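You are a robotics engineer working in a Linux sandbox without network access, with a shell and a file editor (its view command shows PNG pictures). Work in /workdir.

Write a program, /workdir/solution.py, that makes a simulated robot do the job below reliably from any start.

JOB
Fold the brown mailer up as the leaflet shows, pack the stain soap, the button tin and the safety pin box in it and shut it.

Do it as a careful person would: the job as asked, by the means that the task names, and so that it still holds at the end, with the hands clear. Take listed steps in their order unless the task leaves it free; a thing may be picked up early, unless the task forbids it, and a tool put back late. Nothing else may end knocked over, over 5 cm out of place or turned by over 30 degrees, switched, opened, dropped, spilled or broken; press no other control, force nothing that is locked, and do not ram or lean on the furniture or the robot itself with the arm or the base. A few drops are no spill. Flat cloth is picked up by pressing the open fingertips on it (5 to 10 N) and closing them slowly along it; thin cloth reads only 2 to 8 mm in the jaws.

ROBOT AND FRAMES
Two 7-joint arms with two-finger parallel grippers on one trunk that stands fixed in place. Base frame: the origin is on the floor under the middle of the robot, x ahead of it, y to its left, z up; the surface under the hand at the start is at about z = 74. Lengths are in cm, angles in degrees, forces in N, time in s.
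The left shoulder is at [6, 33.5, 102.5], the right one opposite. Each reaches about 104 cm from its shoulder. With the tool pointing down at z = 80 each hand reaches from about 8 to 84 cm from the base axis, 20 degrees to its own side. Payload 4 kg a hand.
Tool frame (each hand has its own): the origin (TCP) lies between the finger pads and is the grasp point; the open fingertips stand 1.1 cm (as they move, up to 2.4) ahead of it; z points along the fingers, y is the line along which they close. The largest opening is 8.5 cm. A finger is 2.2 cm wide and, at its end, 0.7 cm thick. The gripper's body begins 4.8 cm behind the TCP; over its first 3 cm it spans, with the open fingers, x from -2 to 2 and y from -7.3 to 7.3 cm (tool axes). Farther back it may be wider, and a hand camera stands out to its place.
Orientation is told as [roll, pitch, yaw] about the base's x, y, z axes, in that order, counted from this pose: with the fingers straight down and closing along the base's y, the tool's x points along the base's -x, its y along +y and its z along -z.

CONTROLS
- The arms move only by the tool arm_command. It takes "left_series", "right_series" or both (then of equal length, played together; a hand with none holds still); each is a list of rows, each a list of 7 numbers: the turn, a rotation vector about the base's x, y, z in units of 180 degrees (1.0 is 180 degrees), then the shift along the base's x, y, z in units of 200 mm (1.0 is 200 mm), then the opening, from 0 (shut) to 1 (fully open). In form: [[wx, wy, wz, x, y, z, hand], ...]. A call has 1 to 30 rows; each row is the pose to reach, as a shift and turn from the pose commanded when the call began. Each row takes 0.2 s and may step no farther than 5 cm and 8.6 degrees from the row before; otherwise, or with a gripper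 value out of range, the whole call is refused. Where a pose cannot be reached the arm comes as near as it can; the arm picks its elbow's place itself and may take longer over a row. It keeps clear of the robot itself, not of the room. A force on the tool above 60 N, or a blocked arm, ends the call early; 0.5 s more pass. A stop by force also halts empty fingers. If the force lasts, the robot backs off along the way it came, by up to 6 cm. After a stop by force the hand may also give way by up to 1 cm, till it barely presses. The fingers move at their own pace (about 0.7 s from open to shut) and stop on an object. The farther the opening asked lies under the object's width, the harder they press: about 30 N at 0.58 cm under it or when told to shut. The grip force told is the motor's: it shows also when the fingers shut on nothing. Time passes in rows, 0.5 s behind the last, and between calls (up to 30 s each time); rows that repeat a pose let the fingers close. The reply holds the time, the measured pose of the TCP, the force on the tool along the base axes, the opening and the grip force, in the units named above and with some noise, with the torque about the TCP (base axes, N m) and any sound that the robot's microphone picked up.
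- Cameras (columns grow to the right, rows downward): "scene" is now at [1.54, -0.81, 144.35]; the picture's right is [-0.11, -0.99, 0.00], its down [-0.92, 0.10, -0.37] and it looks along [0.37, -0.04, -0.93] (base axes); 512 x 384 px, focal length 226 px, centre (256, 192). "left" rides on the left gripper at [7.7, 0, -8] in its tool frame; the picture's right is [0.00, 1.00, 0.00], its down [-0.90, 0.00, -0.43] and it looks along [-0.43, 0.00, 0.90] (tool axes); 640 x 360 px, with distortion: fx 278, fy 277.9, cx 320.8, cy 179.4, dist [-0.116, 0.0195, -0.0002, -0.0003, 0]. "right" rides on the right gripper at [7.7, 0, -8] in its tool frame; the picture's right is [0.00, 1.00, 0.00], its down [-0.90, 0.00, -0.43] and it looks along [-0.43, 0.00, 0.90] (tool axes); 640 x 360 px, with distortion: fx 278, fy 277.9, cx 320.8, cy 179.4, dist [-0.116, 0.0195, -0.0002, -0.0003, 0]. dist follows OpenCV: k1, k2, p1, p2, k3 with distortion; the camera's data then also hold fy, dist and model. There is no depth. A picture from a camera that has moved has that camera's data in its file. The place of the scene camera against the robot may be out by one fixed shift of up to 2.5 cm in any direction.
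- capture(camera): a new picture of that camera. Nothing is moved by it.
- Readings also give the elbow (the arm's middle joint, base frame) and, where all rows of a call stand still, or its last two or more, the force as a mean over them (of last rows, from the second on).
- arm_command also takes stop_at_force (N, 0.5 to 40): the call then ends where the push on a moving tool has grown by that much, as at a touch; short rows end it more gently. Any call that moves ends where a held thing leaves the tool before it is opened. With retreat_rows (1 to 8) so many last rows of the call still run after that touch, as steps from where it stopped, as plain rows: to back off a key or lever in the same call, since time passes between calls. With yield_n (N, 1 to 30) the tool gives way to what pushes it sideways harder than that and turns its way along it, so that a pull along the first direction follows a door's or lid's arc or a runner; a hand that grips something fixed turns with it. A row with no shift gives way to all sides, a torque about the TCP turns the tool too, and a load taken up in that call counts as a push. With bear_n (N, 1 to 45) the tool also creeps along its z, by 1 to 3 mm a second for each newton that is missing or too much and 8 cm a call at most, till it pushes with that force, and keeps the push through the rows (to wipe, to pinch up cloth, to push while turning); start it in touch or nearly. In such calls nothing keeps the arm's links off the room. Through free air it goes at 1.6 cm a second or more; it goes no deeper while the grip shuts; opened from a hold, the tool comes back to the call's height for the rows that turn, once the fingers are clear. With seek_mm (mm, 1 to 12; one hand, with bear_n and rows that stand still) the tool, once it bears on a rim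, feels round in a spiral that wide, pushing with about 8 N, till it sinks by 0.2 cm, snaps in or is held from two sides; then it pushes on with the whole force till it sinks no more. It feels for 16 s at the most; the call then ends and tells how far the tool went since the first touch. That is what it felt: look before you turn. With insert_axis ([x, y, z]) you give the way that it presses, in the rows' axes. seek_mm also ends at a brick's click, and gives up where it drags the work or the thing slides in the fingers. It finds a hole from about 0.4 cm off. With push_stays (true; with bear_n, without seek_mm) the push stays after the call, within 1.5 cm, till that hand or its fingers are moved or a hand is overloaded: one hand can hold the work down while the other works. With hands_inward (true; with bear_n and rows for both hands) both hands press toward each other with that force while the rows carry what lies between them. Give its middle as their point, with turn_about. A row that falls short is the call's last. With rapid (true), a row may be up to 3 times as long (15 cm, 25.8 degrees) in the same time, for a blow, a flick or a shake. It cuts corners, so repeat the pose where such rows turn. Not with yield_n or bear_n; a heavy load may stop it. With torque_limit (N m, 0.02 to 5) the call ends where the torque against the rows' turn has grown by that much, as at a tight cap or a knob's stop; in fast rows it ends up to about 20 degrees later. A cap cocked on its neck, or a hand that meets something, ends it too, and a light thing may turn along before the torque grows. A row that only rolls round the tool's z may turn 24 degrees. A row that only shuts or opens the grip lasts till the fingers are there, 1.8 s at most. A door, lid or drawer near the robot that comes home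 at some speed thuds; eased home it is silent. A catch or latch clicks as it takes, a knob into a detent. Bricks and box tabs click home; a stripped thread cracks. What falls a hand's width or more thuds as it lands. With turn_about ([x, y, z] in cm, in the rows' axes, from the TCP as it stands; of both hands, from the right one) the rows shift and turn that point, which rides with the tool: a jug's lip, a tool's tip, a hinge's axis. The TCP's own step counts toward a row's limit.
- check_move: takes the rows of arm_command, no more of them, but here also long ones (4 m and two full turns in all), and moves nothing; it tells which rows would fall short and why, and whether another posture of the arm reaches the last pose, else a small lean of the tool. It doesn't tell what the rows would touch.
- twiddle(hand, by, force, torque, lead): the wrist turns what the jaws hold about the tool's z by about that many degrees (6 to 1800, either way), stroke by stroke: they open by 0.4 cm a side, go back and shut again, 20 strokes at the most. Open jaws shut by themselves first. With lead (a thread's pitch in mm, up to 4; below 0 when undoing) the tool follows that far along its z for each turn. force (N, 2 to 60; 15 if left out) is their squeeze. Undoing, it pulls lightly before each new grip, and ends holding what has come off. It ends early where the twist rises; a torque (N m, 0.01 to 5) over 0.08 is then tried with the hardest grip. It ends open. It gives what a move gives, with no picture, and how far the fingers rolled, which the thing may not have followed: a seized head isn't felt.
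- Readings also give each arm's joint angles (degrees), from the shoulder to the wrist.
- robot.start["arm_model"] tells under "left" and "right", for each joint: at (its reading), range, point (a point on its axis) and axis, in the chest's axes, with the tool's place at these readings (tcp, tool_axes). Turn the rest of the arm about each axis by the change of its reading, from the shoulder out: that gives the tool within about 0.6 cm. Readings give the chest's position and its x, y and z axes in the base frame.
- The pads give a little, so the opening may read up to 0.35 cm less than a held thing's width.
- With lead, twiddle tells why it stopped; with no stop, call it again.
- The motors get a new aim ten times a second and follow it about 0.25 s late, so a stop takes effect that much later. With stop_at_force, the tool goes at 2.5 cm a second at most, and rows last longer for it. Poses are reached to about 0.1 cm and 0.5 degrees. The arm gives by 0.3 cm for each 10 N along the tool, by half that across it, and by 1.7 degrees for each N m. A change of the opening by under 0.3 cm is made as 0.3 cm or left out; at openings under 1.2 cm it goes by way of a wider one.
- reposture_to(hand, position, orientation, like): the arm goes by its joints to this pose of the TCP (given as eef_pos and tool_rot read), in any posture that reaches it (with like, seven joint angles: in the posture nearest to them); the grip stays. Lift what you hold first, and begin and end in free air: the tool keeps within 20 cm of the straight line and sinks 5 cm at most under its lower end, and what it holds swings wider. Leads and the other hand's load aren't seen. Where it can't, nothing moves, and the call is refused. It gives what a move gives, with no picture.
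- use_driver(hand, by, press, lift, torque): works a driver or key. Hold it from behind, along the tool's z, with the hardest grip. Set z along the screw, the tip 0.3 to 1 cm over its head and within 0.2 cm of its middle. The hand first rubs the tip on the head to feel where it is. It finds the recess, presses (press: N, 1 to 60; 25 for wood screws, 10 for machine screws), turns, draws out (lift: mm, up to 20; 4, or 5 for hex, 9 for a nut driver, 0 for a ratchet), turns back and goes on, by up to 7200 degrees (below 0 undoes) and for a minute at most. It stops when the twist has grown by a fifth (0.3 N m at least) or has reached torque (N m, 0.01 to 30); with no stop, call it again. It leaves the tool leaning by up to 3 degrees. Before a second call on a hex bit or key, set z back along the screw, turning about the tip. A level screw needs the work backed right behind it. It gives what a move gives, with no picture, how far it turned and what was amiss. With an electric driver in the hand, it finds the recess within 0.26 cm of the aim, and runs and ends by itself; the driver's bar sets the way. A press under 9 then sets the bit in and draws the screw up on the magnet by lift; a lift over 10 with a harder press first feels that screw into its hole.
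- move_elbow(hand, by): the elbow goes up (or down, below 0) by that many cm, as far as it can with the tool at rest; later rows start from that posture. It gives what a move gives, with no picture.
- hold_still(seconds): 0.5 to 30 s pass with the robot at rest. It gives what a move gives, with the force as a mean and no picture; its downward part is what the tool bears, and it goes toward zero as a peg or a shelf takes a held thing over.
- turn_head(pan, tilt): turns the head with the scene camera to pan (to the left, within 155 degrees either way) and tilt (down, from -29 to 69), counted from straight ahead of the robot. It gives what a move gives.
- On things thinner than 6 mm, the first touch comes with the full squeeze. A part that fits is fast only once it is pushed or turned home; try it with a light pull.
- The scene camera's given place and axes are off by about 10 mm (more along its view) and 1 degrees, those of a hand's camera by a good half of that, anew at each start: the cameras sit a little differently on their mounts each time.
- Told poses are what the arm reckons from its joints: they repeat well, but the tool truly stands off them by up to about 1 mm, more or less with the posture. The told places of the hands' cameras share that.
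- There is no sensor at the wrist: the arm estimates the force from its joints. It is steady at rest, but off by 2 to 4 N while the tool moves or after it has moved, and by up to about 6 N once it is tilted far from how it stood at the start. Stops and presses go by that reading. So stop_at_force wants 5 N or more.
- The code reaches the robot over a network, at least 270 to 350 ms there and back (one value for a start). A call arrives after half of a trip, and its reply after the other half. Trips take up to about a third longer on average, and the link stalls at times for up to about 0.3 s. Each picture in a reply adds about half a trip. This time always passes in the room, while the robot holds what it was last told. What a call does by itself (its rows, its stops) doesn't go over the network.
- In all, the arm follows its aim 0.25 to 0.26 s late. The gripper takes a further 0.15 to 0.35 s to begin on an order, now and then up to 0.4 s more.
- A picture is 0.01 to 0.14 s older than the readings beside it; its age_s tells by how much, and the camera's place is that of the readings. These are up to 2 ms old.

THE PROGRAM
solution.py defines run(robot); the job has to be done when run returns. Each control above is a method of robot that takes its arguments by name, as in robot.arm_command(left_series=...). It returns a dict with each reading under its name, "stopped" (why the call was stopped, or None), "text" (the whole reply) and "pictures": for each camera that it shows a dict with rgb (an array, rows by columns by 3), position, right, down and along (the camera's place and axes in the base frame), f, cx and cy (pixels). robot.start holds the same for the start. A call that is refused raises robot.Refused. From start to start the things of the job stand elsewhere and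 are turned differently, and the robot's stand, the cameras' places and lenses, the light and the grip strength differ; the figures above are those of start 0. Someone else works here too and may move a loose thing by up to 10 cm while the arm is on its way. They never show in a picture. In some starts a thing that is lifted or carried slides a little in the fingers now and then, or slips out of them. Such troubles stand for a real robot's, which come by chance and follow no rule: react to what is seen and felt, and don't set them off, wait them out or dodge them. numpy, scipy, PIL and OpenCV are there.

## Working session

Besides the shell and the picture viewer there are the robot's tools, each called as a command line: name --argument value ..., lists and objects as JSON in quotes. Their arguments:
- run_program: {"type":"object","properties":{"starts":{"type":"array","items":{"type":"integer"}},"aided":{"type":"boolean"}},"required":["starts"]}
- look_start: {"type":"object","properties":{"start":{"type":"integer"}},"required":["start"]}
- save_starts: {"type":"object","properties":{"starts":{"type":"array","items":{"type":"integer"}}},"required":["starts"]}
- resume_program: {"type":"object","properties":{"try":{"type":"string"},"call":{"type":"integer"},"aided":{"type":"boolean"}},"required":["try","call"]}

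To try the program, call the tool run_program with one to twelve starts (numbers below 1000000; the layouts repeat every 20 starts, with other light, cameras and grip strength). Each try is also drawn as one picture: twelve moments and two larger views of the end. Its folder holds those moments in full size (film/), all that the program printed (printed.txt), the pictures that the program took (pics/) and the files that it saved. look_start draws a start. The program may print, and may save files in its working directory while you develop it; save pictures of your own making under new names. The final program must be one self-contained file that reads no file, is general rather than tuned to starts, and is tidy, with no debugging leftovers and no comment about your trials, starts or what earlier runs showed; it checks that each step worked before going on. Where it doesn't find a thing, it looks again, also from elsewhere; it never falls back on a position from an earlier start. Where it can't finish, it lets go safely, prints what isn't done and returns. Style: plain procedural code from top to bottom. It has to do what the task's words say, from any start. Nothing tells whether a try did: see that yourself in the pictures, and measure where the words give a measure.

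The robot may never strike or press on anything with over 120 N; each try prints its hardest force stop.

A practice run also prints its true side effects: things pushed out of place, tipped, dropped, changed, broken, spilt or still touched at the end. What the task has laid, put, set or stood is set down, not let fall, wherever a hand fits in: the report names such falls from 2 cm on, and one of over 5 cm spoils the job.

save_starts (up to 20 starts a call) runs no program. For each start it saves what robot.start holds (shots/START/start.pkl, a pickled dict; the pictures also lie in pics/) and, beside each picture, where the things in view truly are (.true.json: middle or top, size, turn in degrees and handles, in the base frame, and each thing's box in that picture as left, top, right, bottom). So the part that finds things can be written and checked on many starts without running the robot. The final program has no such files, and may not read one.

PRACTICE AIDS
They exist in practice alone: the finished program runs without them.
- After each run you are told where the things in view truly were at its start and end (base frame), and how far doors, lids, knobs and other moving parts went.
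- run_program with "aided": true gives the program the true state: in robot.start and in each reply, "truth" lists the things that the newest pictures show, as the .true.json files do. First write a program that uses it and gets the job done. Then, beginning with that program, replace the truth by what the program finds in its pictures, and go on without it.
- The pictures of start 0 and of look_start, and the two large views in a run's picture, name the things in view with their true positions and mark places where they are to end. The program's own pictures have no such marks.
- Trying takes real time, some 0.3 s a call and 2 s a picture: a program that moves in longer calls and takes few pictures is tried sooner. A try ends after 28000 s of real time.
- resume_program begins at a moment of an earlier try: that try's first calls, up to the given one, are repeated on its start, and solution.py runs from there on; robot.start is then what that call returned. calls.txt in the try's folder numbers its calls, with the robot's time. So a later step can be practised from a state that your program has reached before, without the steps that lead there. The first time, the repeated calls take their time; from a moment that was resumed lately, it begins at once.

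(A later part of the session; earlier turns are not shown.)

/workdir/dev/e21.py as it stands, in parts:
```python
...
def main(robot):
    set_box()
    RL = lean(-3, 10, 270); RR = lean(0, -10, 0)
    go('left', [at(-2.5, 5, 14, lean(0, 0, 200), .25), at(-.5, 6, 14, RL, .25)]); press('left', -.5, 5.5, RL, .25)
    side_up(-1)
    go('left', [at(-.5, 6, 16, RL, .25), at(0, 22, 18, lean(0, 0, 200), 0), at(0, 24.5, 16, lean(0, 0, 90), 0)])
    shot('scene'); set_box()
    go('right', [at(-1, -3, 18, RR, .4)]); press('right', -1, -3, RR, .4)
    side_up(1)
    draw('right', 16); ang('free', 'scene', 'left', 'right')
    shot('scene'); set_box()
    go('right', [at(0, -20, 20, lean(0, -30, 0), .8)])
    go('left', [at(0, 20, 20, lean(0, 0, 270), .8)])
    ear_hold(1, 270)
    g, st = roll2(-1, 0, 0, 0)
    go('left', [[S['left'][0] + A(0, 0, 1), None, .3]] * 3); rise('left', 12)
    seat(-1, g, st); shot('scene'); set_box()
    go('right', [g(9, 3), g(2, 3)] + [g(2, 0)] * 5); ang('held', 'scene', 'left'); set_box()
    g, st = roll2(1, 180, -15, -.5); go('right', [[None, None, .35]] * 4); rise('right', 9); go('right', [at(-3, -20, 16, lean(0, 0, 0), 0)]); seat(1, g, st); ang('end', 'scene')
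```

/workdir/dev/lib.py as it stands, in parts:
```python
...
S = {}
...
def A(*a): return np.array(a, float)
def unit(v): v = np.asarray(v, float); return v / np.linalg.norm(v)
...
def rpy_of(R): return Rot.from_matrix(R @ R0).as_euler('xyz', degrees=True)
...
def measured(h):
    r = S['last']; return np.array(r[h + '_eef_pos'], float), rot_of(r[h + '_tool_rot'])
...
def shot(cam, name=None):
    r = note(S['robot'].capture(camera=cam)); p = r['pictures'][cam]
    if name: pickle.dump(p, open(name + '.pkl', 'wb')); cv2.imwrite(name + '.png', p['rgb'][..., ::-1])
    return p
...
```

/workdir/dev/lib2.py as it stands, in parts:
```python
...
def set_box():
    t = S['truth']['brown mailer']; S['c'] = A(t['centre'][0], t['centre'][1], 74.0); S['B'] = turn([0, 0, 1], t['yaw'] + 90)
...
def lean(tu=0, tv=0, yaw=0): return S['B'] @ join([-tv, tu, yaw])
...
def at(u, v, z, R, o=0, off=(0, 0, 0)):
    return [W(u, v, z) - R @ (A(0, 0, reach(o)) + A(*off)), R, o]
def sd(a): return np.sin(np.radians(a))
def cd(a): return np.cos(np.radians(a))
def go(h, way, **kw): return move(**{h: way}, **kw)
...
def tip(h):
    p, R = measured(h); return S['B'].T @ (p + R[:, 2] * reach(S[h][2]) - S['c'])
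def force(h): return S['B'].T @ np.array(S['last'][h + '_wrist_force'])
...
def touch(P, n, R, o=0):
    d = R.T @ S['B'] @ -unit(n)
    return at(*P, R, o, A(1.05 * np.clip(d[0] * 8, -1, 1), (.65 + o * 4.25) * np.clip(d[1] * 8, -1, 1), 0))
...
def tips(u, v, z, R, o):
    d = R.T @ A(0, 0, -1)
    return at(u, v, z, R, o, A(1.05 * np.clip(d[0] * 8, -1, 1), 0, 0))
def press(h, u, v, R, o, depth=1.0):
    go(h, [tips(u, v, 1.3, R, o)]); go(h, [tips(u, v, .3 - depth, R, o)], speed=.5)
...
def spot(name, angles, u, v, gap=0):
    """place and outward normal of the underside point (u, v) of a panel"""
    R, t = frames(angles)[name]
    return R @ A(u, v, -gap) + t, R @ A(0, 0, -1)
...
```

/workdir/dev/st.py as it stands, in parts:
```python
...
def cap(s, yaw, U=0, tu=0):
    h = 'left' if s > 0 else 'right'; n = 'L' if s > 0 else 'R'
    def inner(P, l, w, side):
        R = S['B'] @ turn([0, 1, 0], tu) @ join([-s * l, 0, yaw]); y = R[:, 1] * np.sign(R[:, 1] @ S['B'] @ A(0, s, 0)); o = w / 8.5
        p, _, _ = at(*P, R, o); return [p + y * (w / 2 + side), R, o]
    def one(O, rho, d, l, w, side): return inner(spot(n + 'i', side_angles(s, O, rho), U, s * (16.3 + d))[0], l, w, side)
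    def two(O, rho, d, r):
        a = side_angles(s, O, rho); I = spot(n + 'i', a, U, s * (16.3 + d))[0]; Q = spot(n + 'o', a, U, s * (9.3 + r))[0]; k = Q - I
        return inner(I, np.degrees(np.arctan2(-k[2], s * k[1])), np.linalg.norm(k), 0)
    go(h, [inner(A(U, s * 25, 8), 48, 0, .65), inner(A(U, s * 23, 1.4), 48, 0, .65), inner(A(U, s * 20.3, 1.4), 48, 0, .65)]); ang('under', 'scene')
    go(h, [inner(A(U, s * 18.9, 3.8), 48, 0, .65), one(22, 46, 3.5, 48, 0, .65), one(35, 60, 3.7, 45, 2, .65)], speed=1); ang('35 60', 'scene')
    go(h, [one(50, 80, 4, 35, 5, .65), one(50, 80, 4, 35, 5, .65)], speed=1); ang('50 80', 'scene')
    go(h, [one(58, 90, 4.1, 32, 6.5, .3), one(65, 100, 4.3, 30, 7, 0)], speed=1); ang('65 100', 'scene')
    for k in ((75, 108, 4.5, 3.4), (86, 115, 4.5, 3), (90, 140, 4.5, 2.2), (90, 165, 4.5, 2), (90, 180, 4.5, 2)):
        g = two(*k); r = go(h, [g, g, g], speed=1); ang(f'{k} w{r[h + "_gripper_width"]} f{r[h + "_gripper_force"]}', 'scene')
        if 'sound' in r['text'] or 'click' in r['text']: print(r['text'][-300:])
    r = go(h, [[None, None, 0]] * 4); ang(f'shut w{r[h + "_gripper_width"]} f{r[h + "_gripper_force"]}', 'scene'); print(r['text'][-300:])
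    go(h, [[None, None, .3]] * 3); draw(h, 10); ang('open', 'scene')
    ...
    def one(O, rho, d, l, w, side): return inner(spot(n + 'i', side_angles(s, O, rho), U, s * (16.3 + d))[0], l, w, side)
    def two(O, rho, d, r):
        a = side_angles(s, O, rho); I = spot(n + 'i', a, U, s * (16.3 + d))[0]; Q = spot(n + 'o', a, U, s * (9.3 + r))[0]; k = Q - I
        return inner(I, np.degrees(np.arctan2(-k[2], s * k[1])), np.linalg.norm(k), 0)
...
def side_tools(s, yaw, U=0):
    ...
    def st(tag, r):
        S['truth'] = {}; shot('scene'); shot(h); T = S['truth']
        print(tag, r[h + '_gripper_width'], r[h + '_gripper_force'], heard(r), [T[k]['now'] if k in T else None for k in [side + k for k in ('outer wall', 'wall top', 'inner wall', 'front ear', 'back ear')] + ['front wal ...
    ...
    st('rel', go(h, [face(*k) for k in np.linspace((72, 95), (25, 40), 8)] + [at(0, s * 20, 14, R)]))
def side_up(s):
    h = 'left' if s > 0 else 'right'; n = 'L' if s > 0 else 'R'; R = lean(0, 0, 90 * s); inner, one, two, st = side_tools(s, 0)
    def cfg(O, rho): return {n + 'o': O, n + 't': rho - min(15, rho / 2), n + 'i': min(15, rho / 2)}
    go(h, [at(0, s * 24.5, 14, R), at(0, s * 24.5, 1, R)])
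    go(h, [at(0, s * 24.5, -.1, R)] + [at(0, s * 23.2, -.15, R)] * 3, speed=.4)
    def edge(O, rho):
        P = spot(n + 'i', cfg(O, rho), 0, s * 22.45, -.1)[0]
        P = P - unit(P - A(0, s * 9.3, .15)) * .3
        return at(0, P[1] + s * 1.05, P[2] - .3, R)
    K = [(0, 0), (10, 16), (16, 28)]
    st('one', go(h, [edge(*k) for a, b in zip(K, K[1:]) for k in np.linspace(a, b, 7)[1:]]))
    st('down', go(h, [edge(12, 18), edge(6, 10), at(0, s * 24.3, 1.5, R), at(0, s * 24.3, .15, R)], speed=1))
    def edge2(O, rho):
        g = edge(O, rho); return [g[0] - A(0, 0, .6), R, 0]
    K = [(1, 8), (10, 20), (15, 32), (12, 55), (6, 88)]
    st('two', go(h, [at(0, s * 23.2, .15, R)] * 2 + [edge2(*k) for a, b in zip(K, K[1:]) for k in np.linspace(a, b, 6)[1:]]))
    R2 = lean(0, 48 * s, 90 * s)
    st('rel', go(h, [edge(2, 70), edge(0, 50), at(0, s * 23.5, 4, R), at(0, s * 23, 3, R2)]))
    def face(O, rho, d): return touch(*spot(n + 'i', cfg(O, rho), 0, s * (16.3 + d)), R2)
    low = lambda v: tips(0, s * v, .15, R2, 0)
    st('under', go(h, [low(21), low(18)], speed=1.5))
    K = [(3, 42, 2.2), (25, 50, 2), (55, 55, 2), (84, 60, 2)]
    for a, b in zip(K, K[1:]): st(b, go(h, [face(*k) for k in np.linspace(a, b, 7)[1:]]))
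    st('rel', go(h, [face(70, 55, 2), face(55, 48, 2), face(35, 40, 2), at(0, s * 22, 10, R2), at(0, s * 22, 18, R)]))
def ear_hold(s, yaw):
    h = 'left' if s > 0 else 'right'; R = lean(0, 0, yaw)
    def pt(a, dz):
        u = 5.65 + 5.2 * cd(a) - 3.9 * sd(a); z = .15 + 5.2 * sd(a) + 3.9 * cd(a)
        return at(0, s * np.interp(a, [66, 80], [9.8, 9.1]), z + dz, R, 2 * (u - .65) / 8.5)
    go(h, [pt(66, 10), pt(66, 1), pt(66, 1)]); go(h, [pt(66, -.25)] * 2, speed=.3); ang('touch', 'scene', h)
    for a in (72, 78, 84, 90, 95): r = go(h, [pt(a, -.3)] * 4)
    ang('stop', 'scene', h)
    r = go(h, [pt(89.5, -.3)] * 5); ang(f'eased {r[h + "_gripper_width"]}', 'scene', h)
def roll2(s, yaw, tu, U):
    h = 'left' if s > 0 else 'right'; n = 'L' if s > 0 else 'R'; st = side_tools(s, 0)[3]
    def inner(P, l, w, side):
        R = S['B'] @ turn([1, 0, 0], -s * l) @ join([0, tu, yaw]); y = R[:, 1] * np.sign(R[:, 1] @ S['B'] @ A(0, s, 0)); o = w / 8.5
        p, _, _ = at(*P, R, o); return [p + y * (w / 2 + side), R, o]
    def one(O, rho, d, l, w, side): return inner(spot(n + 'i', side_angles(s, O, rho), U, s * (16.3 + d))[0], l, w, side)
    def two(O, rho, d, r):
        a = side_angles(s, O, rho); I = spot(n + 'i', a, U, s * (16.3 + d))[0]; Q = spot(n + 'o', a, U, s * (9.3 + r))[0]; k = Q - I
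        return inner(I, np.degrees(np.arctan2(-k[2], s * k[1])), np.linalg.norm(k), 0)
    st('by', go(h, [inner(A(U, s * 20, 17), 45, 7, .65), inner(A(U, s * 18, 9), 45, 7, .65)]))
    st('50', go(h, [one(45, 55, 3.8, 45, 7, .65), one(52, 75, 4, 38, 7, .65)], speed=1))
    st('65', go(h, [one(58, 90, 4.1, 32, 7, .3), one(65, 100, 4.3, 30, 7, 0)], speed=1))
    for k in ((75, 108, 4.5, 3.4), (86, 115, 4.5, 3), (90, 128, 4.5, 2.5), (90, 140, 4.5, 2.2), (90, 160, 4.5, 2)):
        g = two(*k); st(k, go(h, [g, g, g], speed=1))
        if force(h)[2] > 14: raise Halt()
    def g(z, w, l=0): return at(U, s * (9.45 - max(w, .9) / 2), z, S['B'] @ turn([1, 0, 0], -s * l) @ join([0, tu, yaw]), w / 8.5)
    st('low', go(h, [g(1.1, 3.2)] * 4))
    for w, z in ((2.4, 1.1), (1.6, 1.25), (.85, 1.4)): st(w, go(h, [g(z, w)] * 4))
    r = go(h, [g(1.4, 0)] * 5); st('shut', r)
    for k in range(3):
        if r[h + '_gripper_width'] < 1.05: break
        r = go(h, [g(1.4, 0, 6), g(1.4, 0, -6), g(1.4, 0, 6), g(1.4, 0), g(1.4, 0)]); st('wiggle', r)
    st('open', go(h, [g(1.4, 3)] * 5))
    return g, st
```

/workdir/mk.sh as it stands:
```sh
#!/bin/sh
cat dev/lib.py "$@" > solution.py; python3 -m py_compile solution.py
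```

resume_program --try "021_start15" --call 94 --aided true

```text
start 15: the program ran to its end; ended at 286 s after 48 calls; force stops 0; side effects: kit box is still touched; kit box left inner is still touched; picture: runs/042_start15/film.png
truly, at the start (base frame, cm): brown mailer middle [37.6, 12.8, 74.1], turned -92.0 degrees; stain soap middle [50.4, -28.5, 75.7], turned -97.0 degrees; brown mailer inside top [38.0, 12.8, 74.3], turned -92.0 degrees; button tin middle [41.5, -26.8, 75.7], turned -101.0 degrees; safety pin box middle [58.7, -30.2, 75.7], turned -106.0 degrees; brown mailer back wall middle [46.4, 12.6, 74.1], turned to -0.0 degrees (shut 90.0, open 0.0); brown mailer right back ear middle [46.0, 1.1, 74.1], turned to 0.0 degrees (shut 90.0, open 0.0); brown mailer right outer wall middle [37.3, 0.3, 74.1], turned to -0.0 degrees (shut 90.0, open 0.0); brown mailer lid middle [55.1, 12.4, 74.1], turned to -0.0 degrees (shut 90.0, open 0.0); brown mailer right lid wing middle [54.8, 1.8, 74.1], turned to 0.0 degrees (shut 90.0, open 0.0); goods board middle [50.4, -28.5, 74.4], turned -101.0 degrees; brown mailer right wall top middle [37.2, -3.2, 74.1], turned to 0.0 degrees (shut 90.0, open 0.0); brown mailer right inner wall middle [37.1, -6.6, 74.1], turned to 0.0 degrees (shut 90.0, open 0.0); brown mailer left back ear middle [46.6, 24.1, 74.1], turned to 0.0 degrees (shut 90.0, open 0.0); brown mailer front wall middle [28.8, 13.1, 74.1], turned to 0.0 degrees (shut 90.0, open 0.0); brown mailer right front ear middle [28.6, 1.6, 74.1], turned to -0.0 degrees (shut 90.0, open 0.0)
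truly, at the end (base frame, cm): brown mailer middle [43.1, 13.9, 74.1], turned -90.0 degrees; stain soap middle [50.4, -28.5, 75.7], turned -97.0 degrees; brown mailer inside top [43.5, 13.9, 74.3], turned -90.0 degrees; button tin middle [41.5, -26.8, 75.7], turned -101.0 degrees; safety pin box middle [58.7, -30.2, 75.7], turned -106.0 degrees; brown mailer left inner wall middle [43.0, 33.3, 74.1], turned to -0.0 degrees (shut 90.0, open 0.0); brown mailer right front ear middle [38.6, 4.2, 77.9], turned to 76.1 degrees (shut 90.0, open 0.0); brown mailer front wall middle [36.3, 13.8, 77.0], turned to 67.2 degrees (shut 90.0, open 0.0); brown mailer left wall top middle [43.0, 29.9, 74.1], turned to -0.0 degrees (shut 90.0, open 0.0); brown mailer right outer wall middle [43.2, 1.4, 74.2], turned to 0.0 degrees (shut 90.0, open 0.0); brown mailer back wall middle [50.1, 13.9, 77.0], turned to 64.2 degrees (shut 90.0, open 0.0); brown mailer left outer wall middle [43.0, 26.4, 74.1], turned to 0.0 degrees (shut 90.0, open 0.0); brown mailer right wall top middle [43.2, -2.1, 74.2], turned to -0.0 degrees (shut 90.0, open 0.0); brown mailer left front ear middle [38.5, 23.3, 77.9], turned to 78.3 degrees (shut 90.0, open 0.0); brown mailer left back ear middle [47.8, 23.6, 77.9], turned to 73.5 degrees (shut 90.0, open 0.0); brown mailer lid middle [54.2, 13.9, 84.6], turned to -3.3 degrees (shut 90.0, open 0.0)
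truly, parts that move: brown mailer back wall turns from 90 (shut) to 0 (open) degrees: -0 at the start, -0 to 65.2 on the way, 64.2 at the end; brown mailer right back ear turns from 90 (shut) to 0 (open) degrees: 0 at the start, 0 to 77.6 on the way, 77.5 at the end; brown mailer right outer wall turns from 90 (shut) to 0 (open) degrees: -0 at the start, -0 to 0.1 on the way, 0 at the end; brown mailer lid turns from 90 (shut) to 0 (open) degrees: -0 at the start, -3.3 to -0 on the way, -3.3 at the end; brown mailer right lid wing turns from 90 (shut) to 0 (open) degrees: 0 at the start, 0 to 0 on the way, 0 at the end; brown mailer right wall top turns from 90 (shut) to 0 (open) degrees: 0 at the start, 0 to 0 on the way, -0 at the end; brown mailer right inner wall turns from 90 (shut) to 0 (open) degrees: 0 at the start, 0 to 0 on the way, -0 at the end; brown mailer left back ear turns from 90 (shut) to 0 (open) degrees: 0 at the start, 0 to 73.8 on the way, 73.5 at the end
0.4 [-0.01 24.49  0.32] [-0.8 -2.   1.4] [-1.  -6.1 11.9] [0.0, -0.0, 0.0] [43.1, 14.0, 74.1]
0.2 [-0.   24.47  0.16] [-0.5 -1.2  1.3] [-0.5 -6.2 12. ] [0.0, -0.0, 0.0] [43.1, 14.0, 74.1]
0.1 [-0.01 24.47  0.06] [ 0.  -1.4  2. ] [-0.6 -6.1 11.9] [0.0, -0.0, 0.0] [43.1, 14.0, 74.1]
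0 [-0.   24.47  0.01] [-0.1 -1.1  4.1] [-0.6 -5.8 11.5] [0.0, -0.0, 0.0] [43.1, 14.0, 74.1]
-0.1 [-0.   24.47  0.02] [-0.8 -1.   6.7] [-0.7 -5.6 11.5] [0.0, -0.0, 0.0] [43.1, 14.0, 74.1]
-0.2 [-0.   24.48  0.02] [-1.1 -1.1  9.2] [-0.5 -5.2 11.2] [0.0, -0.0, 0.0] [43.1, 14.0, 74.1]
24.2 [ 0.05 24.32  0.02] [-0.9  1.4  6. ] [-0.7 -5.4 11.7] [0.0, -0.0, 0.0] [43.1, 14.0, 74.1]
24.1 [ 0.06 24.28  0.02] [-0.4  1.8  5.8] [-0.5 -5.2 11.4] [0.0, -0.0, 0.0] [43.1, 14.0, 74.1]
24.0 [ 0.04 24.13  0.01] [0.8 1.7 5.5] [-0.5 -5.3 11.3] [0.0, -0.0, 0.0] [43.1, 14.0, 74.1]
23.9 [ 0.08 24.06  0.01] [0.4 1.7 5.5] [-0.6 -5.3 11.5] [0.0, -0.0, 0.0] [43.1, 14.0, 74.1]
23.8 [ 0.07 23.92  0.03] [0.4 2.1 5.4] [-0.4 -5.1 11.4] [0.0, -0.0, 0.0] [43.1, 14.0, 74.1]
23.7 [ 0.07 23.88  0.03] [0.  2.4 5.3] [-0.4 -5.2 11.4] [0.0, -0.0, 0.0] [43.1, 14.0, 74.1]
23.6 [ 0.06 23.7   0.02] [0.3 2.7 4.9] [-0.6 -5.1 11.4] [0.0, -0.0, 0.0] [43.1, 14.0, 74.1]
23.5 [ 0.07 23.66  0.02] [0.  2.9 4.8] [-0.6 -5.1 11.3] [0.0, -0.0, 0.0] [43.1, 14.0, 74.1]
23.4 [ 0.1  23.54  0.02] [0.2 2.9 5. ] [-0.3 -5.1 11.5] [0.0, -0.0, 0.0] [43.1, 14.0, 74.1]
23.3 [ 0.1  23.53  0.02] [-0.1  5.5  5. ] [-0.2 -5.  11.2] [0.0, -0.0, 0.0] [43.1, 14.0, 74.1]
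23.2 [ 0.1  23.53  0.02] [0.  7.2 5. ] [-0.3 -5.  11.5] [0.0, -0.0, 0.0] [43.1, 14.0, 74.1]
23.1 [ 0.1  23.53  0.02] [0.  7.2 5. ] [-0.5 -5.  11.5] [0.0, -0.0, 0.0] [43.1, 14.0, 74.1]
23.0 [ 0.09 23.53  0.02] [0.1 9.1 5. ] [-0.3 -5.1 11.5] [0.0, -0.0, 0.0] [43.1, 14.0, 74.1]
22.9 [ 0.1  23.52  0.02] [ 0.4 10.5  4.9] [-0.5 -5.  11.4] [0.0, -0.0, 0.0] [43.1, 14.0, 74.1]
22.8 [ 0.06 23.36  0.01] [ 0.8 10.8  3.4] [-0.6 -5.6 12.2] [0.0, -0.0, -0.0] [43.1, 13.9, 74.1]
```

```bash
cd /workdir
python3 - <<'EOF'
s=open('dev/st.py').read()
a=s.index("def side_up(s):"); b=s.index("def ear_hold")
s=s[:a]+'''def side_up(s):
    h = 'left' if s > 0 else 'right'; n = 'L' if s > 0 else 'R'; R = lean(0, 0, 90 * s); inner, one, two, st = side_tools(s, 0)
    def cfg(O, rho): return {n + 'o': O, n + 't': rho - min(15, rho / 2), n + 'i': min(15, rho / 2)}
    go(h, [at(0, s * 24.7, 14, R), at(0, s * 24.7, 1, R)])
    go(h, [at(0, s * 24.7, -.25, R)] * 3, speed=.4); z0 = tip(h)[2]
    for v in (23.15, 22.85, 22.55):
        go(h, [at(0, s * 24.7 if v > 23 else s * (v + .3), z0 - .04, R)] + [at(0, s * v, z0 - .04, R)] * 3, speed=.4); e = s * tip(h)[1]
        if e - v > .25: break
    print('edge', z0, e)
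    def polar(p, d): return at(0, s * (e - 13.15 + (13.15 - d) * cd(p)), z0 - .04 + (13.15 - d) * sd(p), R)
    K = [(0, .28), (8, .3), (18, .45), (28, .75)]
    st('one', go(h, [polar(0, .28)] * 2 + [polar(*k) for a, b in zip(K, K[1:]) for k in np.linspace(a, b, 5)[1:]]))
    st('down', go(h, [polar(20, .3), polar(10, 0), at(0, s * 24.3, 1.5, R), at(0, s * 24.3, .15, R)], speed=1))
    def edge(O, rho):
        P = spot(n + 'i', cfg(O, rho), 0, s * 22.45, -.1)[0]
        P = P - unit(P - A(0, s * 9.3, .15)) * .3
        return at(0, P[1] + s * 1.05, max(.15, P[2] - .9), R)
    K = [(0, 8), (10, 20), (15, 32), (12, 55), (6, 88)]
    st('two', go(h, [edge(0, 8)] * 2 + [edge(*k) for a, b in zip(K, K[1:]) for k in np.linspace(a, b, 6)[1:]]))
    R2 = lean(0, 48 * s, 90 * s)
    st('rel', go(h, [edge(2, 70), edge(0, 50), at(0, s * 23.5, 4, R), at(0, s * 23, 3, R2)]))
    def face(O, rho, d): return touch(*spot(n + 'i', cfg(O, rho), 0, s * (16.3 + d)), R2)
    low = lambda v: tips(0, s * v, .15, R2, 0)
    go(h, [low(21), low(18)], speed=1.5)
    K = [(3, 42, 2.2), (25, 50, 2), (55, 55, 2), (84, 60, 2)]
    st('up', go(h, [face(*k) for a, b in zip(K, K[1:]) for k in np.linspace(a, b, 7)[1:]]))
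    st('rel', go(h, [face(70, 55, 2), face(55, 48, 2), face(35, 40, 2), at(0, s * 22, 10, R2), at(0, s * 22, 18, R)]))
'''+s[b:]
s=s.replace("g = two(*k); st(k, go(h, [g, g, g], speed=1))\n        if force(h)[2] > 14","g = two(*k); r = go(h, [g, g, g], speed=1)\n        if k[1] == 140: st(k, r)\n        if force(h)[2] > 14")
s=s.replace("    st('low', go(h, [g(1.1, 3.2)] * 4))\n    for w, z in ((2.4, 1.1), (1.6, 1.25), (.85, 1.4)): st(w, go(h, [g(z, w)] * 4))","    go(h, [g(1.1, 3.2)] * 4)\n    for w, z in ((2.4, 1.1), (1.6, 1.25), (.85, 1.4)): go(h, [g(z, w)] * 4)")
s=s.replace("    st('50', go(h, [one(45, 55, 3.8, 45, 7, .65), one(52, 75, 4, 38, 7, .65)], speed=1))","    go(h, [one(45, 55, 3.8, 45, 7, .65), one(52, 75, 4, 38, 7, .65)], speed=1)")
open('dev/st.py','w').write(s)
s=open('dev/e21.py').read()
s=s.replace("press('right', -1, -3, RR, .4)","press('right', -1, -3, RR, .4, 1.2)").replace("press('left', -.5, 5.5, RL, .25)","press('left', -.5, 5.5, RL, .25, 1.2)")
open('dev/e21.py','w').write(s)
EOF
./mk.sh dev/lib2.py dev/st.py dev/e21.py
```

```text
(no output)
```

resume_program --try "021_start15" --call 94 --aided true

```text
start 15: the program ran to its end; ended at 450 s after 147 calls; force stops 0; side effects: none; picture: runs/043_start15/film.png
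truly, at the start (base frame, cm): brown mailer middle [37.6, 12.8, 74.1], turned -92.0 degrees; stain soap middle [50.4, -28.5, 75.7], turned -97.0 degrees; brown mailer inside top [38.0, 12.8, 74.3], turned -92.0 degrees; button tin middle [41.5, -26.8, 75.7], turned -101.0 degrees; safety pin box middle [58.7, -30.2, 75.7], turned -106.0 degrees; brown mailer back wall middle [46.4, 12.6, 74.1], turned to -0.0 degrees (shut 90.0, open 0.0); brown mailer right back ear middle [46.0, 1.1, 74.1], turned to 0.0 degrees (shut 90.0, open 0.0); brown mailer right outer wall middle [37.3, 0.3, 74.1], turned to -0.0 degrees (shut 90.0, open 0.0); brown mailer lid middle [55.1, 12.4, 74.1], turned to -0.0 degrees (shut 90.0, open 0.0); brown mailer right lid wing middle [54.8, 1.8, 74.1], turned to 0.0 degrees (shut 90.0, open 0.0); goods board middle [50.4, -28.5, 74.4], turned -101.0 degrees; brown mailer right wall top middle [37.2, -3.2, 74.1], turned to 0.0 degrees (shut 90.0, open 0.0); brown mailer right inner wall middle [37.1, -6.6, 74.1], turned to 0.0 degrees (shut 90.0, open 0.0); brown mailer left back ear middle [46.6, 24.1, 74.1], turned to 0.0 degrees (shut 90.0, open 0.0); brown mailer front wall middle [28.8, 13.1, 74.1], turned to 0.0 degrees (shut 90.0, open 0.0); brown mailer right front ear middle [28.6, 1.6, 74.1], turned to -0.0 degrees (shut 90.0, open 0.0)
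truly, at the end (base frame, cm): brown mailer middle [45.4, 2.5, 74.1], turned -73.0 degrees; stain soap middle [50.4, -28.5, 75.7], turned -97.0 degrees; brown mailer inside top [45.8, 2.6, 74.3], turned -73.0 degrees; button tin middle [41.5, -26.8, 75.7], turned -101.0 degrees; safety pin box middle [58.7, -30.2, 75.7], turned -106.0 degrees; brown mailer left inner wall middle [41.2, 16.4, 82.0], turned to 1.5 degrees (shut 90.0, open 0.0); brown mailer left wall top middle [41.3, 16.0, 78.6], turned to 41.5 degrees (shut 90.0, open 0.0); brown mailer left outer wall middle [42.0, 13.7, 76.2], turned to 40.9 degrees (shut 90.0, open 0.0); brown mailer left back ear middle [47.2, 13.2, 77.9], turned to 73.5 degrees (shut 90.0, open 0.0); brown mailer left lid wing middle [53.2, 15.9, 84.5], turned to -0.3 degrees (shut 90.0, open 0.0); brown mailer left front ear middle [38.7, 10.4, 77.7], turned to 78.2 degrees (shut 90.0, open 0.0); brown mailer right front ear middle [44.3, -8.4, 77.7], turned to 65.6 degrees (shut 90.0, open 0.0); brown mailer front wall middle [39.2, 0.6, 77.1], turned to 73.7 degrees (shut 90.0, open 0.0); brown mailer right outer wall middle [49.1, -9.5, 74.2], turned to 0.0 degrees (shut 90.0, open 0.0); brown mailer right lid wing middle [59.4, -4.2, 84.5], turned to 0.0 degrees (shut 90.0, open 0.0); brown mailer lid middle [56.3, 5.8, 84.5], turned to -4.4 degrees (shut 90.0, open 0.0)
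truly, parts that move: brown mailer back wall turns from 90 (shut) to 0 (open) degrees: -0 at the start, -0 to 87.7 on the way, 63.3 at the end; brown mailer right back ear turns from 90 (shut) to 0 (open) degrees: 0 at the start, 0 to 89.6 on the way, 77.2 at the end; brown mailer right outer wall turns from 90 (shut) to 0 (open) degrees: -0 at the start, -0 to 0.8 on the way, 0 at the end; brown mailer lid turns from 90 (shut) to 0 (open) degrees: -0 at the start, -4.5 to -0 on the way, -4.4 at the end; brown mailer right lid wing turns from 90 (shut) to 0 (open) degrees: 0 at the start, 0 to 0 on the way, 0 at the end; brown mailer right wall top turns from 90 (shut) to 0 (open) degrees: 0 at the start, -0.5 to 0 on the way, -0.2 at the end; brown mailer right inner wall turns from 90 (shut) to 0 (open) degrees: 0 at the start, -0.4 to 0.2 on the way, 0.2 at the end; brown mailer left back ear turns from 90 (shut) to 0 (open) degrees: 0 at the start, 0 to 85.7 on the way, 73.5 at the end
 3.21] [ 1. -2.  4.]
up 0.0 24.1 [] [82.5, 57.9, 3.3, 86.1, 85.6, 67.2, 62.8] [-0.06  7.31  9.16] [ 1.  0. -1.]
rel 0.0 27.1 [] [40.8, None, 1.3, 78.6, 73.8, 67.2, 62.8] [ 0.01 21.98 18.08] [ 2. -1.  1.]
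free: F=67 B=63 LID=-3 T=-1 Lt=42 Li=1 Rfe=76 Rbe=77 box[0.1 0.2 0.1] y-90.0 tilt0 | L[ 0.01 22.02 18.  ] F[ 1. -1.  1.] R[-0.98 -5.81 14.92] F[ 1. -1. -2.]
touch: F=67 B=63 LID=-3 Lfe=78 Lbe=73 Lo=41 Lt=42 Li=1 Rbe=77 box[0.  0.  0.1] y-90.0 tilt0 | L[0.06 9.81 6.44] F[ 1. -0.  7.] R[ -0.03 -20.07  20.05] F[ 4. -0. -1.]
stop: F=91 B=87 LID=-4 T=-1 Lfe=85 Lbe=80 Lo=30 Lt=41 Li=1 box[0.  0.  0.1] y-90.0 tilt0 | L[0.13 9.18 4.97] F[ 1. -1.  8.] R[ -0.04 -20.07  20.05] F[ 4.  0. -1.]
eased 2.31: F=86 B=84 LID=-4 T=-1 Lfe=85 Lbe=80 Lo=31 Lt=41 Li=1 box[0.  0.  0.1] y-90.0 tilt0 | L[0.03 9.2  5.28] F[-0. -1.  5.] R[ -0.03 -20.07  20.05] F[ 4.  0. -1.]
by 7.13 0.2 [] [0.1, -0.2, 0.2, None, None, 86.6, 83.7] [ -0.12 -20.96   6.11] [ 2.  0. -0.]
65 7.13 0.1 [] [0.1, -0.2, None, 76.0, 77.3, None, None] [ -0.09 -10.61   6.  ] [ 1. -1. -1.]
(90, 140, 4.5, 2.2) 3.93 0.0 [] [0.1, -0.2, None, 85.7, 85.7, 86.7, None] [-0.01 -7.59  2.89] [-0. -2.  0.]
shut 0.26 28.6 [] [0.1, -0.2, None, 89.6, 89.6, 86.7, None] [-0.03 -9.05  1.4 ] [ 1. -0. -2.]
open 3.0 0.0 [] [0.1, -0.2, None, 82.5, 82.5, 86.8, None] [-0.07 -7.96  1.44] [ 1. -1. -2.]
press 0.0 27.6 [] [0.0, -0.2, 0.2, 74.4, 77.6, 73.8, 68.0] [-1.55 -8.89  5.57] [ 2. -0. -2.]
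up 0.0 27.2 [] [0.0, -0.2, 0.2, 74.4, 77.6, 73.8, 68.0] [-1.44 -8.87  9.14] [ 2. -1. -0.]
held: F=74 B=68 LID=-4 Li=1 Rfe=66 Rbe=78 box[0.  0.  0.1] y-91.0 tilt0 | L[-0.06  8.66 18.09] F[ 2.  0. -0.] R[-0.11 -8.98  2.02] F[ 2.  0. -3.]
by 7.03 0.1 [] [31.1, 41.0, 1.2, None, None, 73.8, 68.0] [-0.53 20.91  6.09] [ 2. -1.  0.]
65 7.03 0.0 [] [51.5, 45.9, 1.9, 78.4, 73.7, 73.8, 64.7] [-0.54 10.64  6.  ] [ 1. -1. -1.]
(90, 140, 4.5, 2.2) 3.93 0.0 [] [44.5, 43.2, 1.6, None, 73.5, 73.7, 63.5] [-0.48  7.62  2.87] [ 1. -1. -0.]
shut 0.0 27.6 [] [44.1, 43.1, 1.6, None, 73.5, 73.7, 63.4] [-0.52  9.03  1.37] [ 0. -1. -0.]
open 3.0 0.0 [] [47.5, 44.0, 1.6, None, 73.5, 73.7, 63.3] [-0.53  7.99  1.37] [-1. -0. -2.]
press 0.0 27.5 [] [40.9, 41.5, 1.5, None, 73.5, 73.7, 63.3] [-1.52  8.95  5.49] [ 1. -1.  2.]
up 0.0 27.6 [] [40.9, 41.5, 1.5, None, 73.5, 73.7, None] [-1.53  8.93  9.01] [ 0. -1.  0.]
end: F=74 LID=-4 Lbe=74 Lo=41 Lt=42 Li=2 Rfe=66 Rbe=77 box[  2.6  -11.46   0.1 ] y-73.0 tilt0 | L[-1.53  8.93  9.01] F[ 0. -1.  0.] R[ -3.03 -20.03  16.04] F[ 1. -0. -2.]
```

```bash
cd /workdir && cat runs/043_start15/printed.txt | cut -c1-130 | head -16; tail -3 runs/043_start15/calls.txt
```

```text
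edge -0.019996390284489962 23.545428216970198
one 0.0 27.6 [] [0.4, -0.5, -0.4, 76.2, 77.6, 67.2, 65.2] [ -0.05 -21.27   5.82] [ 2. -1. -3.]
down 0.0 27.4 [] [0.4, -0.5, -0.4, 76.2, None, 67.2, 65.2] [ -0.06 -24.27   0.21] [ 2. -1.  0.]
two 0.0 27.4 [] [0.8, -0.5, -0.4, 76.2, 77.6, 67.2, 65.2] [ -0.05 -16.24   6.47] [ 1. -2. -0.]
rel 0.0 27.1 [] [0.8, -0.5, -0.4, 76.2, None, 67.2, 65.2] [ -0.04 -23.     3.09] [2. 1. 0.]
up 0.0 27.8 [] [0.0, -0.2, None, 76.2, 77.6, 67.2, 65.2] [-0.06 -7.31  9.1 ] [ 4. -1.  0.]
rel 0.0 27.0 [] [None, None, None, 76.2, 77.6, 67.2, 65.2] [  0.02 -21.99  18.08] [ 1. -0. -2.]
edge 0.010007219425517633 23.730724795940706
one 0.0 24.1 [] [9.2, 23.3, 14.7, 78.3, 73.5, 67.2, 64.6] [-0.   21.64  5.87] [ 1.  4. -0.]
down 0.0 27.4 [] [0.2, 8.7, 1.0, 78.3, 73.5, 67.2, 64.6] [-0.04 24.25  0.12] [-0.  1.  3.]
two 0.0 23.9 [] [7.6, 80.3, 11.8, 78.3, 73.5, 67.2, 64.6] [ 0.01 16.23  6.5 ] [-0.  4.  1.]
rel 0.0 27.1 [] [0.6, 40.9, 1.3, 78.3, 73.5, 67.2, 64.6] [ 0.09 22.97  3.21] [ 1. -2.  4.]
up 0.0 24.1 [] [82.5, 57.9, 3.3, 86.1, 85.6, 67.2, 62.8] [-0.06  7.31  9.16] [ 1.  0. -1.]
rel 0.0 27.1 [] [40.8, None, 1.3, 78.6, 73.8, 67.2, 62.8] [ 0.01 21.98 18.08] [ 2. -1.  1.]
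free: F=67 B=63 LID=-3 T=-1 Lt=42 Li=1 Rfe=76 Rbe=77 box[0.1 0.2 0.1] y-90.0 tilt0 | L[ 0.01 22.02 18.  ] F[ 1. -1.  1.] R[-0.98 -
touch: F=67 B=63 LID=-3 Lfe=78 Lbe=73 Lo=41 Lt=42 Li=1 Rbe=77 box[0.  0.  0.1] y-90.0 tilt0 | L[0.06 9.81 6.44] F[ 1. -0.  7.] R[ 
239 448.5 s capture
240 449.0 s capture
241 449.5 s capture
```

```bash
cd /workdir && cat > dev/e23.py <<'EOF'
def main(robot):
    set_box()
    RL = lean(-3, 10, 270)
    go('left', [at(-2.5, 5, 14, lean(0, 0, 200), .25), at(-.5, 6, 14, RL, .25)]); press('left', -.5, 5.5, RL, .25, 1.2)
    s = -1; h = 'right'; R = lean(0, 0, -90)
    def rep(tag, r):
        S['truth'] = {}; shot(h); T = S['truth']
        print(tag, tip(h), rpy_of(measured(h)[1]), force(h).round(1), [T[k]['now'] if k in T else None for k in ('right outer wall', 'right wall top', 'right inner wall')], T['brown mailer']['centre'])
    go(h, [at(0, s * 24.7, 14, R), at(0, s * 24.7, 1, R)])
    go(h, [at(0, s * 24.7, -.25, R)] * 3, speed=.4); z0 = tip(h)[2]
    v = 23.15
    rep('touch', go(h, [at(0, s * 24.7, z0 - .04, R)] + [at(0, s * v, z0 - .04, R)] * 3, speed=.4)); e = s * tip(h)[1]
    def polar(p, d): return at(0, s * (e - 13.15 + (13.15 - d) * cd(p)), z0 - .04 + (13.15 - d) * sd(p), R)
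    for p in (0, .5, 1, 1.5, 2, 3, 4, 6, 8, 10): rep(p, go(h, [polar(p, .28)] * 2))
EOF
./mk.sh dev/lib2.py dev/st.py dev/e23.py
```

```text
(no output)
```

resume_program --try "021_start15" --call 94 --aided true

```text
start 15: the program ran to its end; ended at 256 s after 27 calls; force stops 0; side effects: kit box is still touched; kit box right inner is still touched; picture: runs/044_start15/film.png
truly, at the start (base frame, cm): brown mailer middle [37.6, 12.8, 74.1], turned -92.0 degrees; stain soap middle [50.4, -28.5, 75.7], turned -97.0 degrees; brown mailer inside top [38.0, 12.8, 74.3], turned -92.0 degrees; button tin middle [41.5, -26.8, 75.7], turned -101.0 degrees; safety pin box middle [58.7, -30.2, 75.7], turned -106.0 degrees; brown mailer back wall middle [46.4, 12.6, 74.1], turned to -0.0 degrees (shut 90.0, open 0.0); brown mailer right back ear middle [46.0, 1.1, 74.1], turned to 0.0 degrees (shut 90.0, open 0.0); brown mailer right outer wall middle [37.3, 0.3, 74.1], turned to -0.0 degrees (shut 90.0, open 0.0); brown mailer lid middle [55.1, 12.4, 74.1], turned to -0.0 degrees (shut 90.0, open 0.0); brown mailer right lid wing middle [54.8, 1.8, 74.1], turned to 0.0 degrees (shut 90.0, open 0.0); goods board middle [50.4, -28.5, 74.4], turned -101.0 degrees; brown mailer right wall top middle [37.2, -3.2, 74.1], turned to 0.0 degrees (shut 90.0, open 0.0); brown mailer right inner wall middle [37.1, -6.6, 74.1], turned to 0.0 degrees (shut 90.0, open 0.0); brown mailer left back ear middle [46.6, 24.1, 74.1], turned to 0.0 degrees (shut 90.0, open 0.0); brown mailer front wall middle [28.8, 13.1, 74.1], turned to 0.0 degrees (shut 90.0, open 0.0); brown mailer right front ear middle [28.6, 1.6, 74.1], turned to -0.0 degrees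 (shut 90.0, open 0.0)
truly, at the end (base frame, cm): brown mailer middle [43.0, 13.3, 74.1], turned -90.0 degrees; stain soap middle [50.4, -28.5, 75.7], turned -97.0 degrees; brown mailer inside top [43.4, 13.3, 74.3], turned -90.0 degrees; button tin middle [41.5, -26.8, 75.7], turned -101.0 degrees; safety pin box middle [58.7, -30.2, 75.7], turned -106.0 degrees; brown mailer right inner wall middle [43.1, -6.0, 75.5], turned to 4.3 degrees (shut 90.0, open 0.0); brown mailer left front ear middle [38.4, 22.7, 77.9], turned to 78.6 degrees (shut 90.0, open 0.0); brown mailer left back ear middle [47.7, 23.0, 77.9], turned to 73.8 degrees (shut 90.0, open 0.0); brown mailer front wall middle [36.1, 13.2, 77.0], turned to 67.2 degrees (shut 90.0, open 0.0); brown mailer left outer wall middle [42.9, 25.8, 74.2], turned to 0.0 degrees (shut 90.0, open 0.0); brown mailer right wall top middle [43.1, -2.7, 74.7], turned to 4.7 degrees (shut 90.0, open 0.0); brown mailer back wall middle [50.0, 13.3, 77.0], turned to 65.2 degrees (shut 90.0, open 0.0); brown mailer left wall top middle [42.9, 29.3, 74.2], turned to -0.0 degrees (shut 90.0, open 0.0); brown mailer right outer wall middle [43.1, 0.8, 74.4], turned to 4.8 degrees (shut 90.0, open 0.0); brown mailer right front ear middle [38.5, 3.7, 77.9], turned to 76.2 degrees (shut 90.0, open 0.0); brown mailer right back ear middle [47.8, 3.8, 77.9], turned to 77.6 degrees (shut 90.0, open 0.0)
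truly, parts that move: brown mailer back wall turns from 90 (shut) to 0 (open) degrees: -0 at the start, -0 to 65.2 on the way, 65.2 at the end; brown mailer right back ear turns from 90 (shut) to 0 (open) degrees: 0 at the start, 0 to 77.6 on the way, 77.6 at the end; brown mailer right outer wall turns from 90 (shut) to 0 (open) degrees: -0 at the start, -0 to 4.8 on the way, 4.8 at the end; brown mailer lid turns from 90 (shut) to 0 (open) degrees: -0 at the start, -3.3 to -0 on the way, -3.3 at the end; brown mailer right lid wing turns from 90 (shut) to 0 (open) degrees: 0 at the start, 0 to 0 on the way, 0 at the end; brown mailer right wall top turns from 90 (shut) to 0 (open) degrees: 0 at the start, 0 to 4.7 on the way, 4.7 at the end; brown mailer right inner wall turns from 90 (shut) to 0 (open) degrees: 0 at the start, 0 to 4.3 on the way, 4.3 at the end; brown mailer left back ear turns from 90 (shut) to 0 (open) degrees: 0 at the start, 0 to 73.8 on the way, 73.8 at the end
touch [ -0.03 -23.54   0.02] [ -0.2  -0.5 -89.3] [  0.1 -10.3   3.3] [0.0, -0.0, -0.0] [43.0, 13.3, 74.1]
0 [ -0.02 -23.54   0.02] [ -0.1  -0.4 -89.2] [ 0.1 -9.   2.7] [0.0, -0.0, -0.0] [43.0, 13.3, 74.1]
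0.5 [ -0.02 -23.54   0.02] [ -0.1  -0.4 -89.3] [ 0.8 -8.3  0.6] [0.0, -0.0, -0.0] [43.0, 13.3, 74.1]
1 [ -0.03 -23.54   0.07] [ -0.2  -0.5 -89.3] [ 1.5 -8.2 -0.9] [0.3, -0.0, -0.0] [43.0, 13.3, 74.1]
1.5 [ -0.06 -23.54   0.19] [ -0.2  -0.5 -89.3] [ 1.9 -7.9 -1. ] [0.9, 0.0, -0.0] [43.0, 13.3, 74.1]
2 [ -0.05 -23.54   0.34] [ -0.2  -0.5 -89.3] [ 2.5 -6.3 -1.4] [1.4, 0.1, -0.0] [43.0, 13.3, 74.1]
3 [ -0.04 -23.52   0.51] [ -0.2  -0.5 -89.3] [ 2.  -6.  -1.7] [1.8, 0.5, 0.3] [43.0, 13.3, 74.1]
4 [ -0.04 -23.53   0.74] [ -0.2  -0.5 -89.2] [ 1.8 -5.8 -2.5] [2.3, 1.0, 0.8] [43.0, 13.3, 74.1]
6 [ -0.03 -23.47   1.15] [ -0.2  -0.4 -89.2] [ 1.  -4.7 -2.2] [3.1, 2.2, 1.8] [43.0, 13.3, 74.1]
8 [ -0.07 -23.41   1.66] [ -0.1  -0.4 -89.2] [ 2.  -5.5 -2.4] [4.0, 3.5, 3.1] [43.0, 13.3, 74.1]
10 [ -0.02 -23.34   2.1 ] [ -0.1  -0.4 -89.2] [ 0.6 -6.  -0.8] [4.8, 4.7, 4.3] [43.0, 13.3, 74.1]
```

```bash
cd /workdir && cat > dev/e24.py <<'EOF'
def main(robot):
    set_box()
    RL = lean(-3, 10, 270)
    go('left', [at(-2.5, 5, 14, lean(0, 0, 200), .25), at(-.5, 6, 14, RL, .25)]); press('left', -.5, 5.5, RL, .25, 1.2)
    s = -1; h = 'right'; R = lean(0, 0, -90)
    go(h, [at(0, s * 24.7, 14, R), at(0, s * 24.7, 1, R)])
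    go(h, [at(0, s * 24.7, -.25, R)] * 3, speed=.4); z0 = tip(h)[2]
    for step in (2, .7):
      for d in (.28, .15, .4):
        for u in (0, .4, -.5, .8):
            go(h, [at(u, s * 24.7, .3, R), at(u, s * 24.7, z0 - .04, R)] + [at(u, s * 23.15, z0 - .04, R)] * 3, speed=.4); e = s * tip(h)[1]
            def polar(p): return at(u, s * (e - 13.15 + (13.15 - d) * cd(p)), z0 - .04 + (13.15 - d) * sd(p), R)
            go(h, [polar(0)] * 2 + [polar(p) for p in np.arange(step, 10.1, step)])
            S['truth'] = {}; shot(h); T = S['truth']
            print(step, d, u, round(e, 2), tip(h), force(h).round(0), [T[k]['now'] if k in T else None for k in ('right outer wall', 'right wall top', 'right inner wall')])
            go(h, [at(u, s * 23.6, 1.5, R), at(u, s * 24.7, 1, R)], speed=1)
EOF
./mk.sh dev/lib2.py dev/st.py dev/e24.py
```

```text
(no output)
```

resume_program --try "021_start15" --call 94 --aided true

```text
start 15: the program ran to its end; ended at 429 s after 101 calls; force stops 0; side effects: kit box is still touched; picture: runs/045_start15/film.png
truly, at the start (base frame, cm): brown mailer middle [37.6, 12.8, 74.1], turned -92.0 degrees; stain soap middle [50.4, -28.5, 75.7], turned -97.0 degrees; brown mailer inside top [38.0, 12.8, 74.3], turned -92.0 degrees; button tin middle [41.5, -26.8, 75.7], turned -101.0 degrees; safety pin box middle [58.7, -30.2, 75.7], turned -106.0 degrees; brown mailer back wall middle [46.4, 12.6, 74.1], turned to -0.0 degrees (shut 90.0, open 0.0); brown mailer right back ear middle [46.0, 1.1, 74.1], turned to 0.0 degrees (shut 90.0, open 0.0); brown mailer right outer wall middle [37.3, 0.3, 74.1], turned to -0.0 degrees (shut 90.0, open 0.0); brown mailer lid middle [55.1, 12.4, 74.1], turned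 to -0.0 degrees (shut 90.0, open 0.0); brown mailer right lid wing middle [54.8, 1.8, 74.1], turned to 0.0 degrees (shut 90.0, open 0.0); goods board middle [50.4, -28.5, 74.4], turned -101.0 degrees; brown mailer right wall top middle [37.2, -3.2, 74.1], turned to 0.0 degrees (shut 90.0, open 0.0); brown mailer right inner wall middle [37.1, -6.6, 74.1], turned to 0.0 degrees (shut 90.0, open 0.0); brown mailer left back ear middle [46.6, 24.1, 74.1], turned to 0.0 degrees (shut 90.0, open 0.0); brown mailer front wall middle [28.8, 13.1, 74.1], turned to 0.0 degrees (shut 90.0, open 0.0); brown mailer right front ear middle [28.6, 1.6, 74.1], turned to -0.0 degrees (shut 90.0, open 0.0)
truly, at the end (base frame, cm): brown mailer middle [43.3, 13.3, 74.1], turned -90.0 degrees; stain soap middle [50.4, -28.5, 75.7], turned -97.0 degrees; brown mailer inside top [43.7, 13.3, 74.3], turned -90.0 degrees; button tin middle [41.5, -26.8, 75.7], turned -101.0 degrees; safety pin box middle [58.7, -30.2, 75.7], turned -106.0 degrees; brown mailer left front ear middle [38.8, 22.8, 77.9], turned to 78.4 degrees (shut 90.0, open 0.0); brown mailer right inner wall middle [43.2, -6.1, 74.2], turned to 0.7 degrees (shut 90.0, open 0.0); brown mailer left back ear middle [48.0, 23.0, 77.9], turned to 73.6 degrees (shut 90.0, open 0.0); brown mailer front wall middle [36.4, 13.4, 77.0], turned to 67.2 degrees (shut 90.0, open 0.0); brown mailer left outer wall middle [43.3, 25.8, 74.2], turned to 0.1 degrees (shut 90.0, open 0.0); brown mailer back wall middle [50.2, 13.3, 77.0], turned to 65.1 degrees (shut 90.0, open 0.0); brown mailer right wall top middle [43.2, -2.7, 74.2], turned to 0.6 degrees (shut 90.0, open 0.0); brown mailer left wall top middle [43.3, 29.3, 74.2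], turned to -0.0 degrees (shut 90.0, open 0.0); brown mailer right outer wall middle [43.2, 0.8, 74.1], turned to -0.0 degrees (shut 90.0, open 0.0); brown mailer left inner wall middle [43.4, 32.7, 74.2], turned to -0.0 degrees (shut 90.0, open 0.0); brown mailer right front ear middle [38.6, 3.8, 77.9], turned to 76.1 degrees (shut 90.0, open 0.0)
truly, parts that move: brown mailer back wall turns from 90 (shut) to 0 (open) degrees: -0 at the start, -0 to 65.2 on the way, 65.1 at the end; brown mailer right back ear turns from 90 (shut) to 0 (open) degrees: 0 at the start, 0 to 77.6 on the way, 77.5 at the end; brown mailer right outer wall turns from 90 (shut) to 0 (open) degrees: -0 at the start, -0 to 6.4 on the way, -0 at the end; brown mailer lid turns from 90 (shut) to 0 (open) degrees: -0 at the start, -3.3 to -0 on the way, -3.3 at the end; brown mailer right lid wing turns from 90 (shut) to 0 (open) degrees: 0 at the start, 0 to 0 on the way, 0 at the end; brown mailer right wall top turns from 90 (shut) to 0 (open) degrees: 0 at the start, 0 to 7.4 on the way, 0.6 at the end; brown mailer right inner wall turns from 90 (shut) to 0 (open) degrees: 0 at the start, 0 to 7.1 on the way, 0.7 at the end; brown mailer left back ear turns from 90 (shut) to 0 (open) degrees: 0 at the start, 0 to 73.8 on the way, 73.6 at the end
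2 0.28 0 23.54 [ -0.04 -23.34   2.12] [ 1. -6.  0.] [4.7, 4.8, 4.4]
2 0.28 0.4 23.54 [  0.36 -23.35   2.08] [ 1. -6. -1.] [5.4, 4.8, 4.4]
2 0.28 -0.5 23.53 [ -0.52 -23.34   2.11] [ 1. -5. -4.] [5.7, 4.6, 4.2]
2 0.28 0.8 23.54 [  0.75 -23.36   2.13] [ 0. -5. -3.] [5.3, 5.1, 4.7]
2 0.15 0 23.53 [ -0.09 -23.32   2.16] [ 0. -3. -3.] [6.3, 4.3, 3.8]
2 0.15 0.4 23.54 [  0.32 -23.32   2.19] [ 3. -5. -2.] [6.2, 4.5, 4.1]
2 0.15 -0.5 23.55 [ -0.55 -23.34   2.12] [ 2. -5. -1.] [6.0, 4.3, 3.8]
2 0.15 0.8 23.56 [  0.72 -23.32   2.23] [ 1. -3. -2.] [6.4, 4.4, 4.0]
2 0.4 0 23.52 [ -0.05 -23.28   2.08] [ 0. -6. -1.] [2.8, 7.4, 7.1]
2 0.4 0.4 23.55 [  0.39 -23.29   2.15] [ 0. -7. -2.] [4.3, 6.1, 5.7]
2 0.4 -0.5 23.53 [ -0.53 -23.28   2.12] [ 1. -7. -1.] [4.2, 6.1, 5.7]
2 0.4 0.8 23.54 [  0.77 -23.29   2.09] [ 0. -7. -2.] [3.4, 6.8, 6.4]
0.7 0.28 0 23.53 [ -0.06 -23.33   2.13] [ 2. -5. -2.] [5.0, 5.2, 4.8]
0.7 0.28 0.4 23.53 [  0.41 -23.33   2.07] [-1. -4. -1.] [5.1, 5.0, 4.5]
0.7 0.28 -0.5 23.49 [ -0.55 -23.3    2.05] [ 2. -6. -2.] [4.9, 5.2, 4.8]
0.7 0.28 0.8 23.55 [  0.74 -23.33   2.03] [ 0. -5. -0.] [4.8, 5.2, 4.8]
0.7 0.15 0 23.54 [ -0.06 -23.31   2.16] [ 0. -4. -4.] [6.3, 4.3, 3.8]
0.7 0.15 0.4 23.54 [  0.38 -23.29   2.15] [ 2. -3. -2.] [6.2, 4.3, 3.9]
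0.7 0.15 -0.5 23.51 [ -0.53 -23.31   2.1 ] [ 3. -3. -4.] [5.8, 4.4, 3.9]
0.7 0.15 0.8 23.52 [  0.74 -23.33   2.1 ] [ 1. -4. -2.] [6.0, 4.3, 3.9]
0.7 0.4 0 23.49 [ -0.   -23.27   2.02] [ 1. -7. -3.] [3.2, 6.8, 6.5]
0.7 0.4 0.4 23.52 [  0.38 -23.26   2.04] [ 2. -6. -2.] [3.4, 6.5, 6.1]
0.7 0.4 -0.5 23.49 [ -0.53 -23.25   2.03] [ 2. -8. -4.] [3.3, 6.5, 6.2]
0.7 0.4 0.8 23.5 [  0.76 -23.3    2.02] [ 1. -6. -3.] [4.4, 5.4, 5.0]
```

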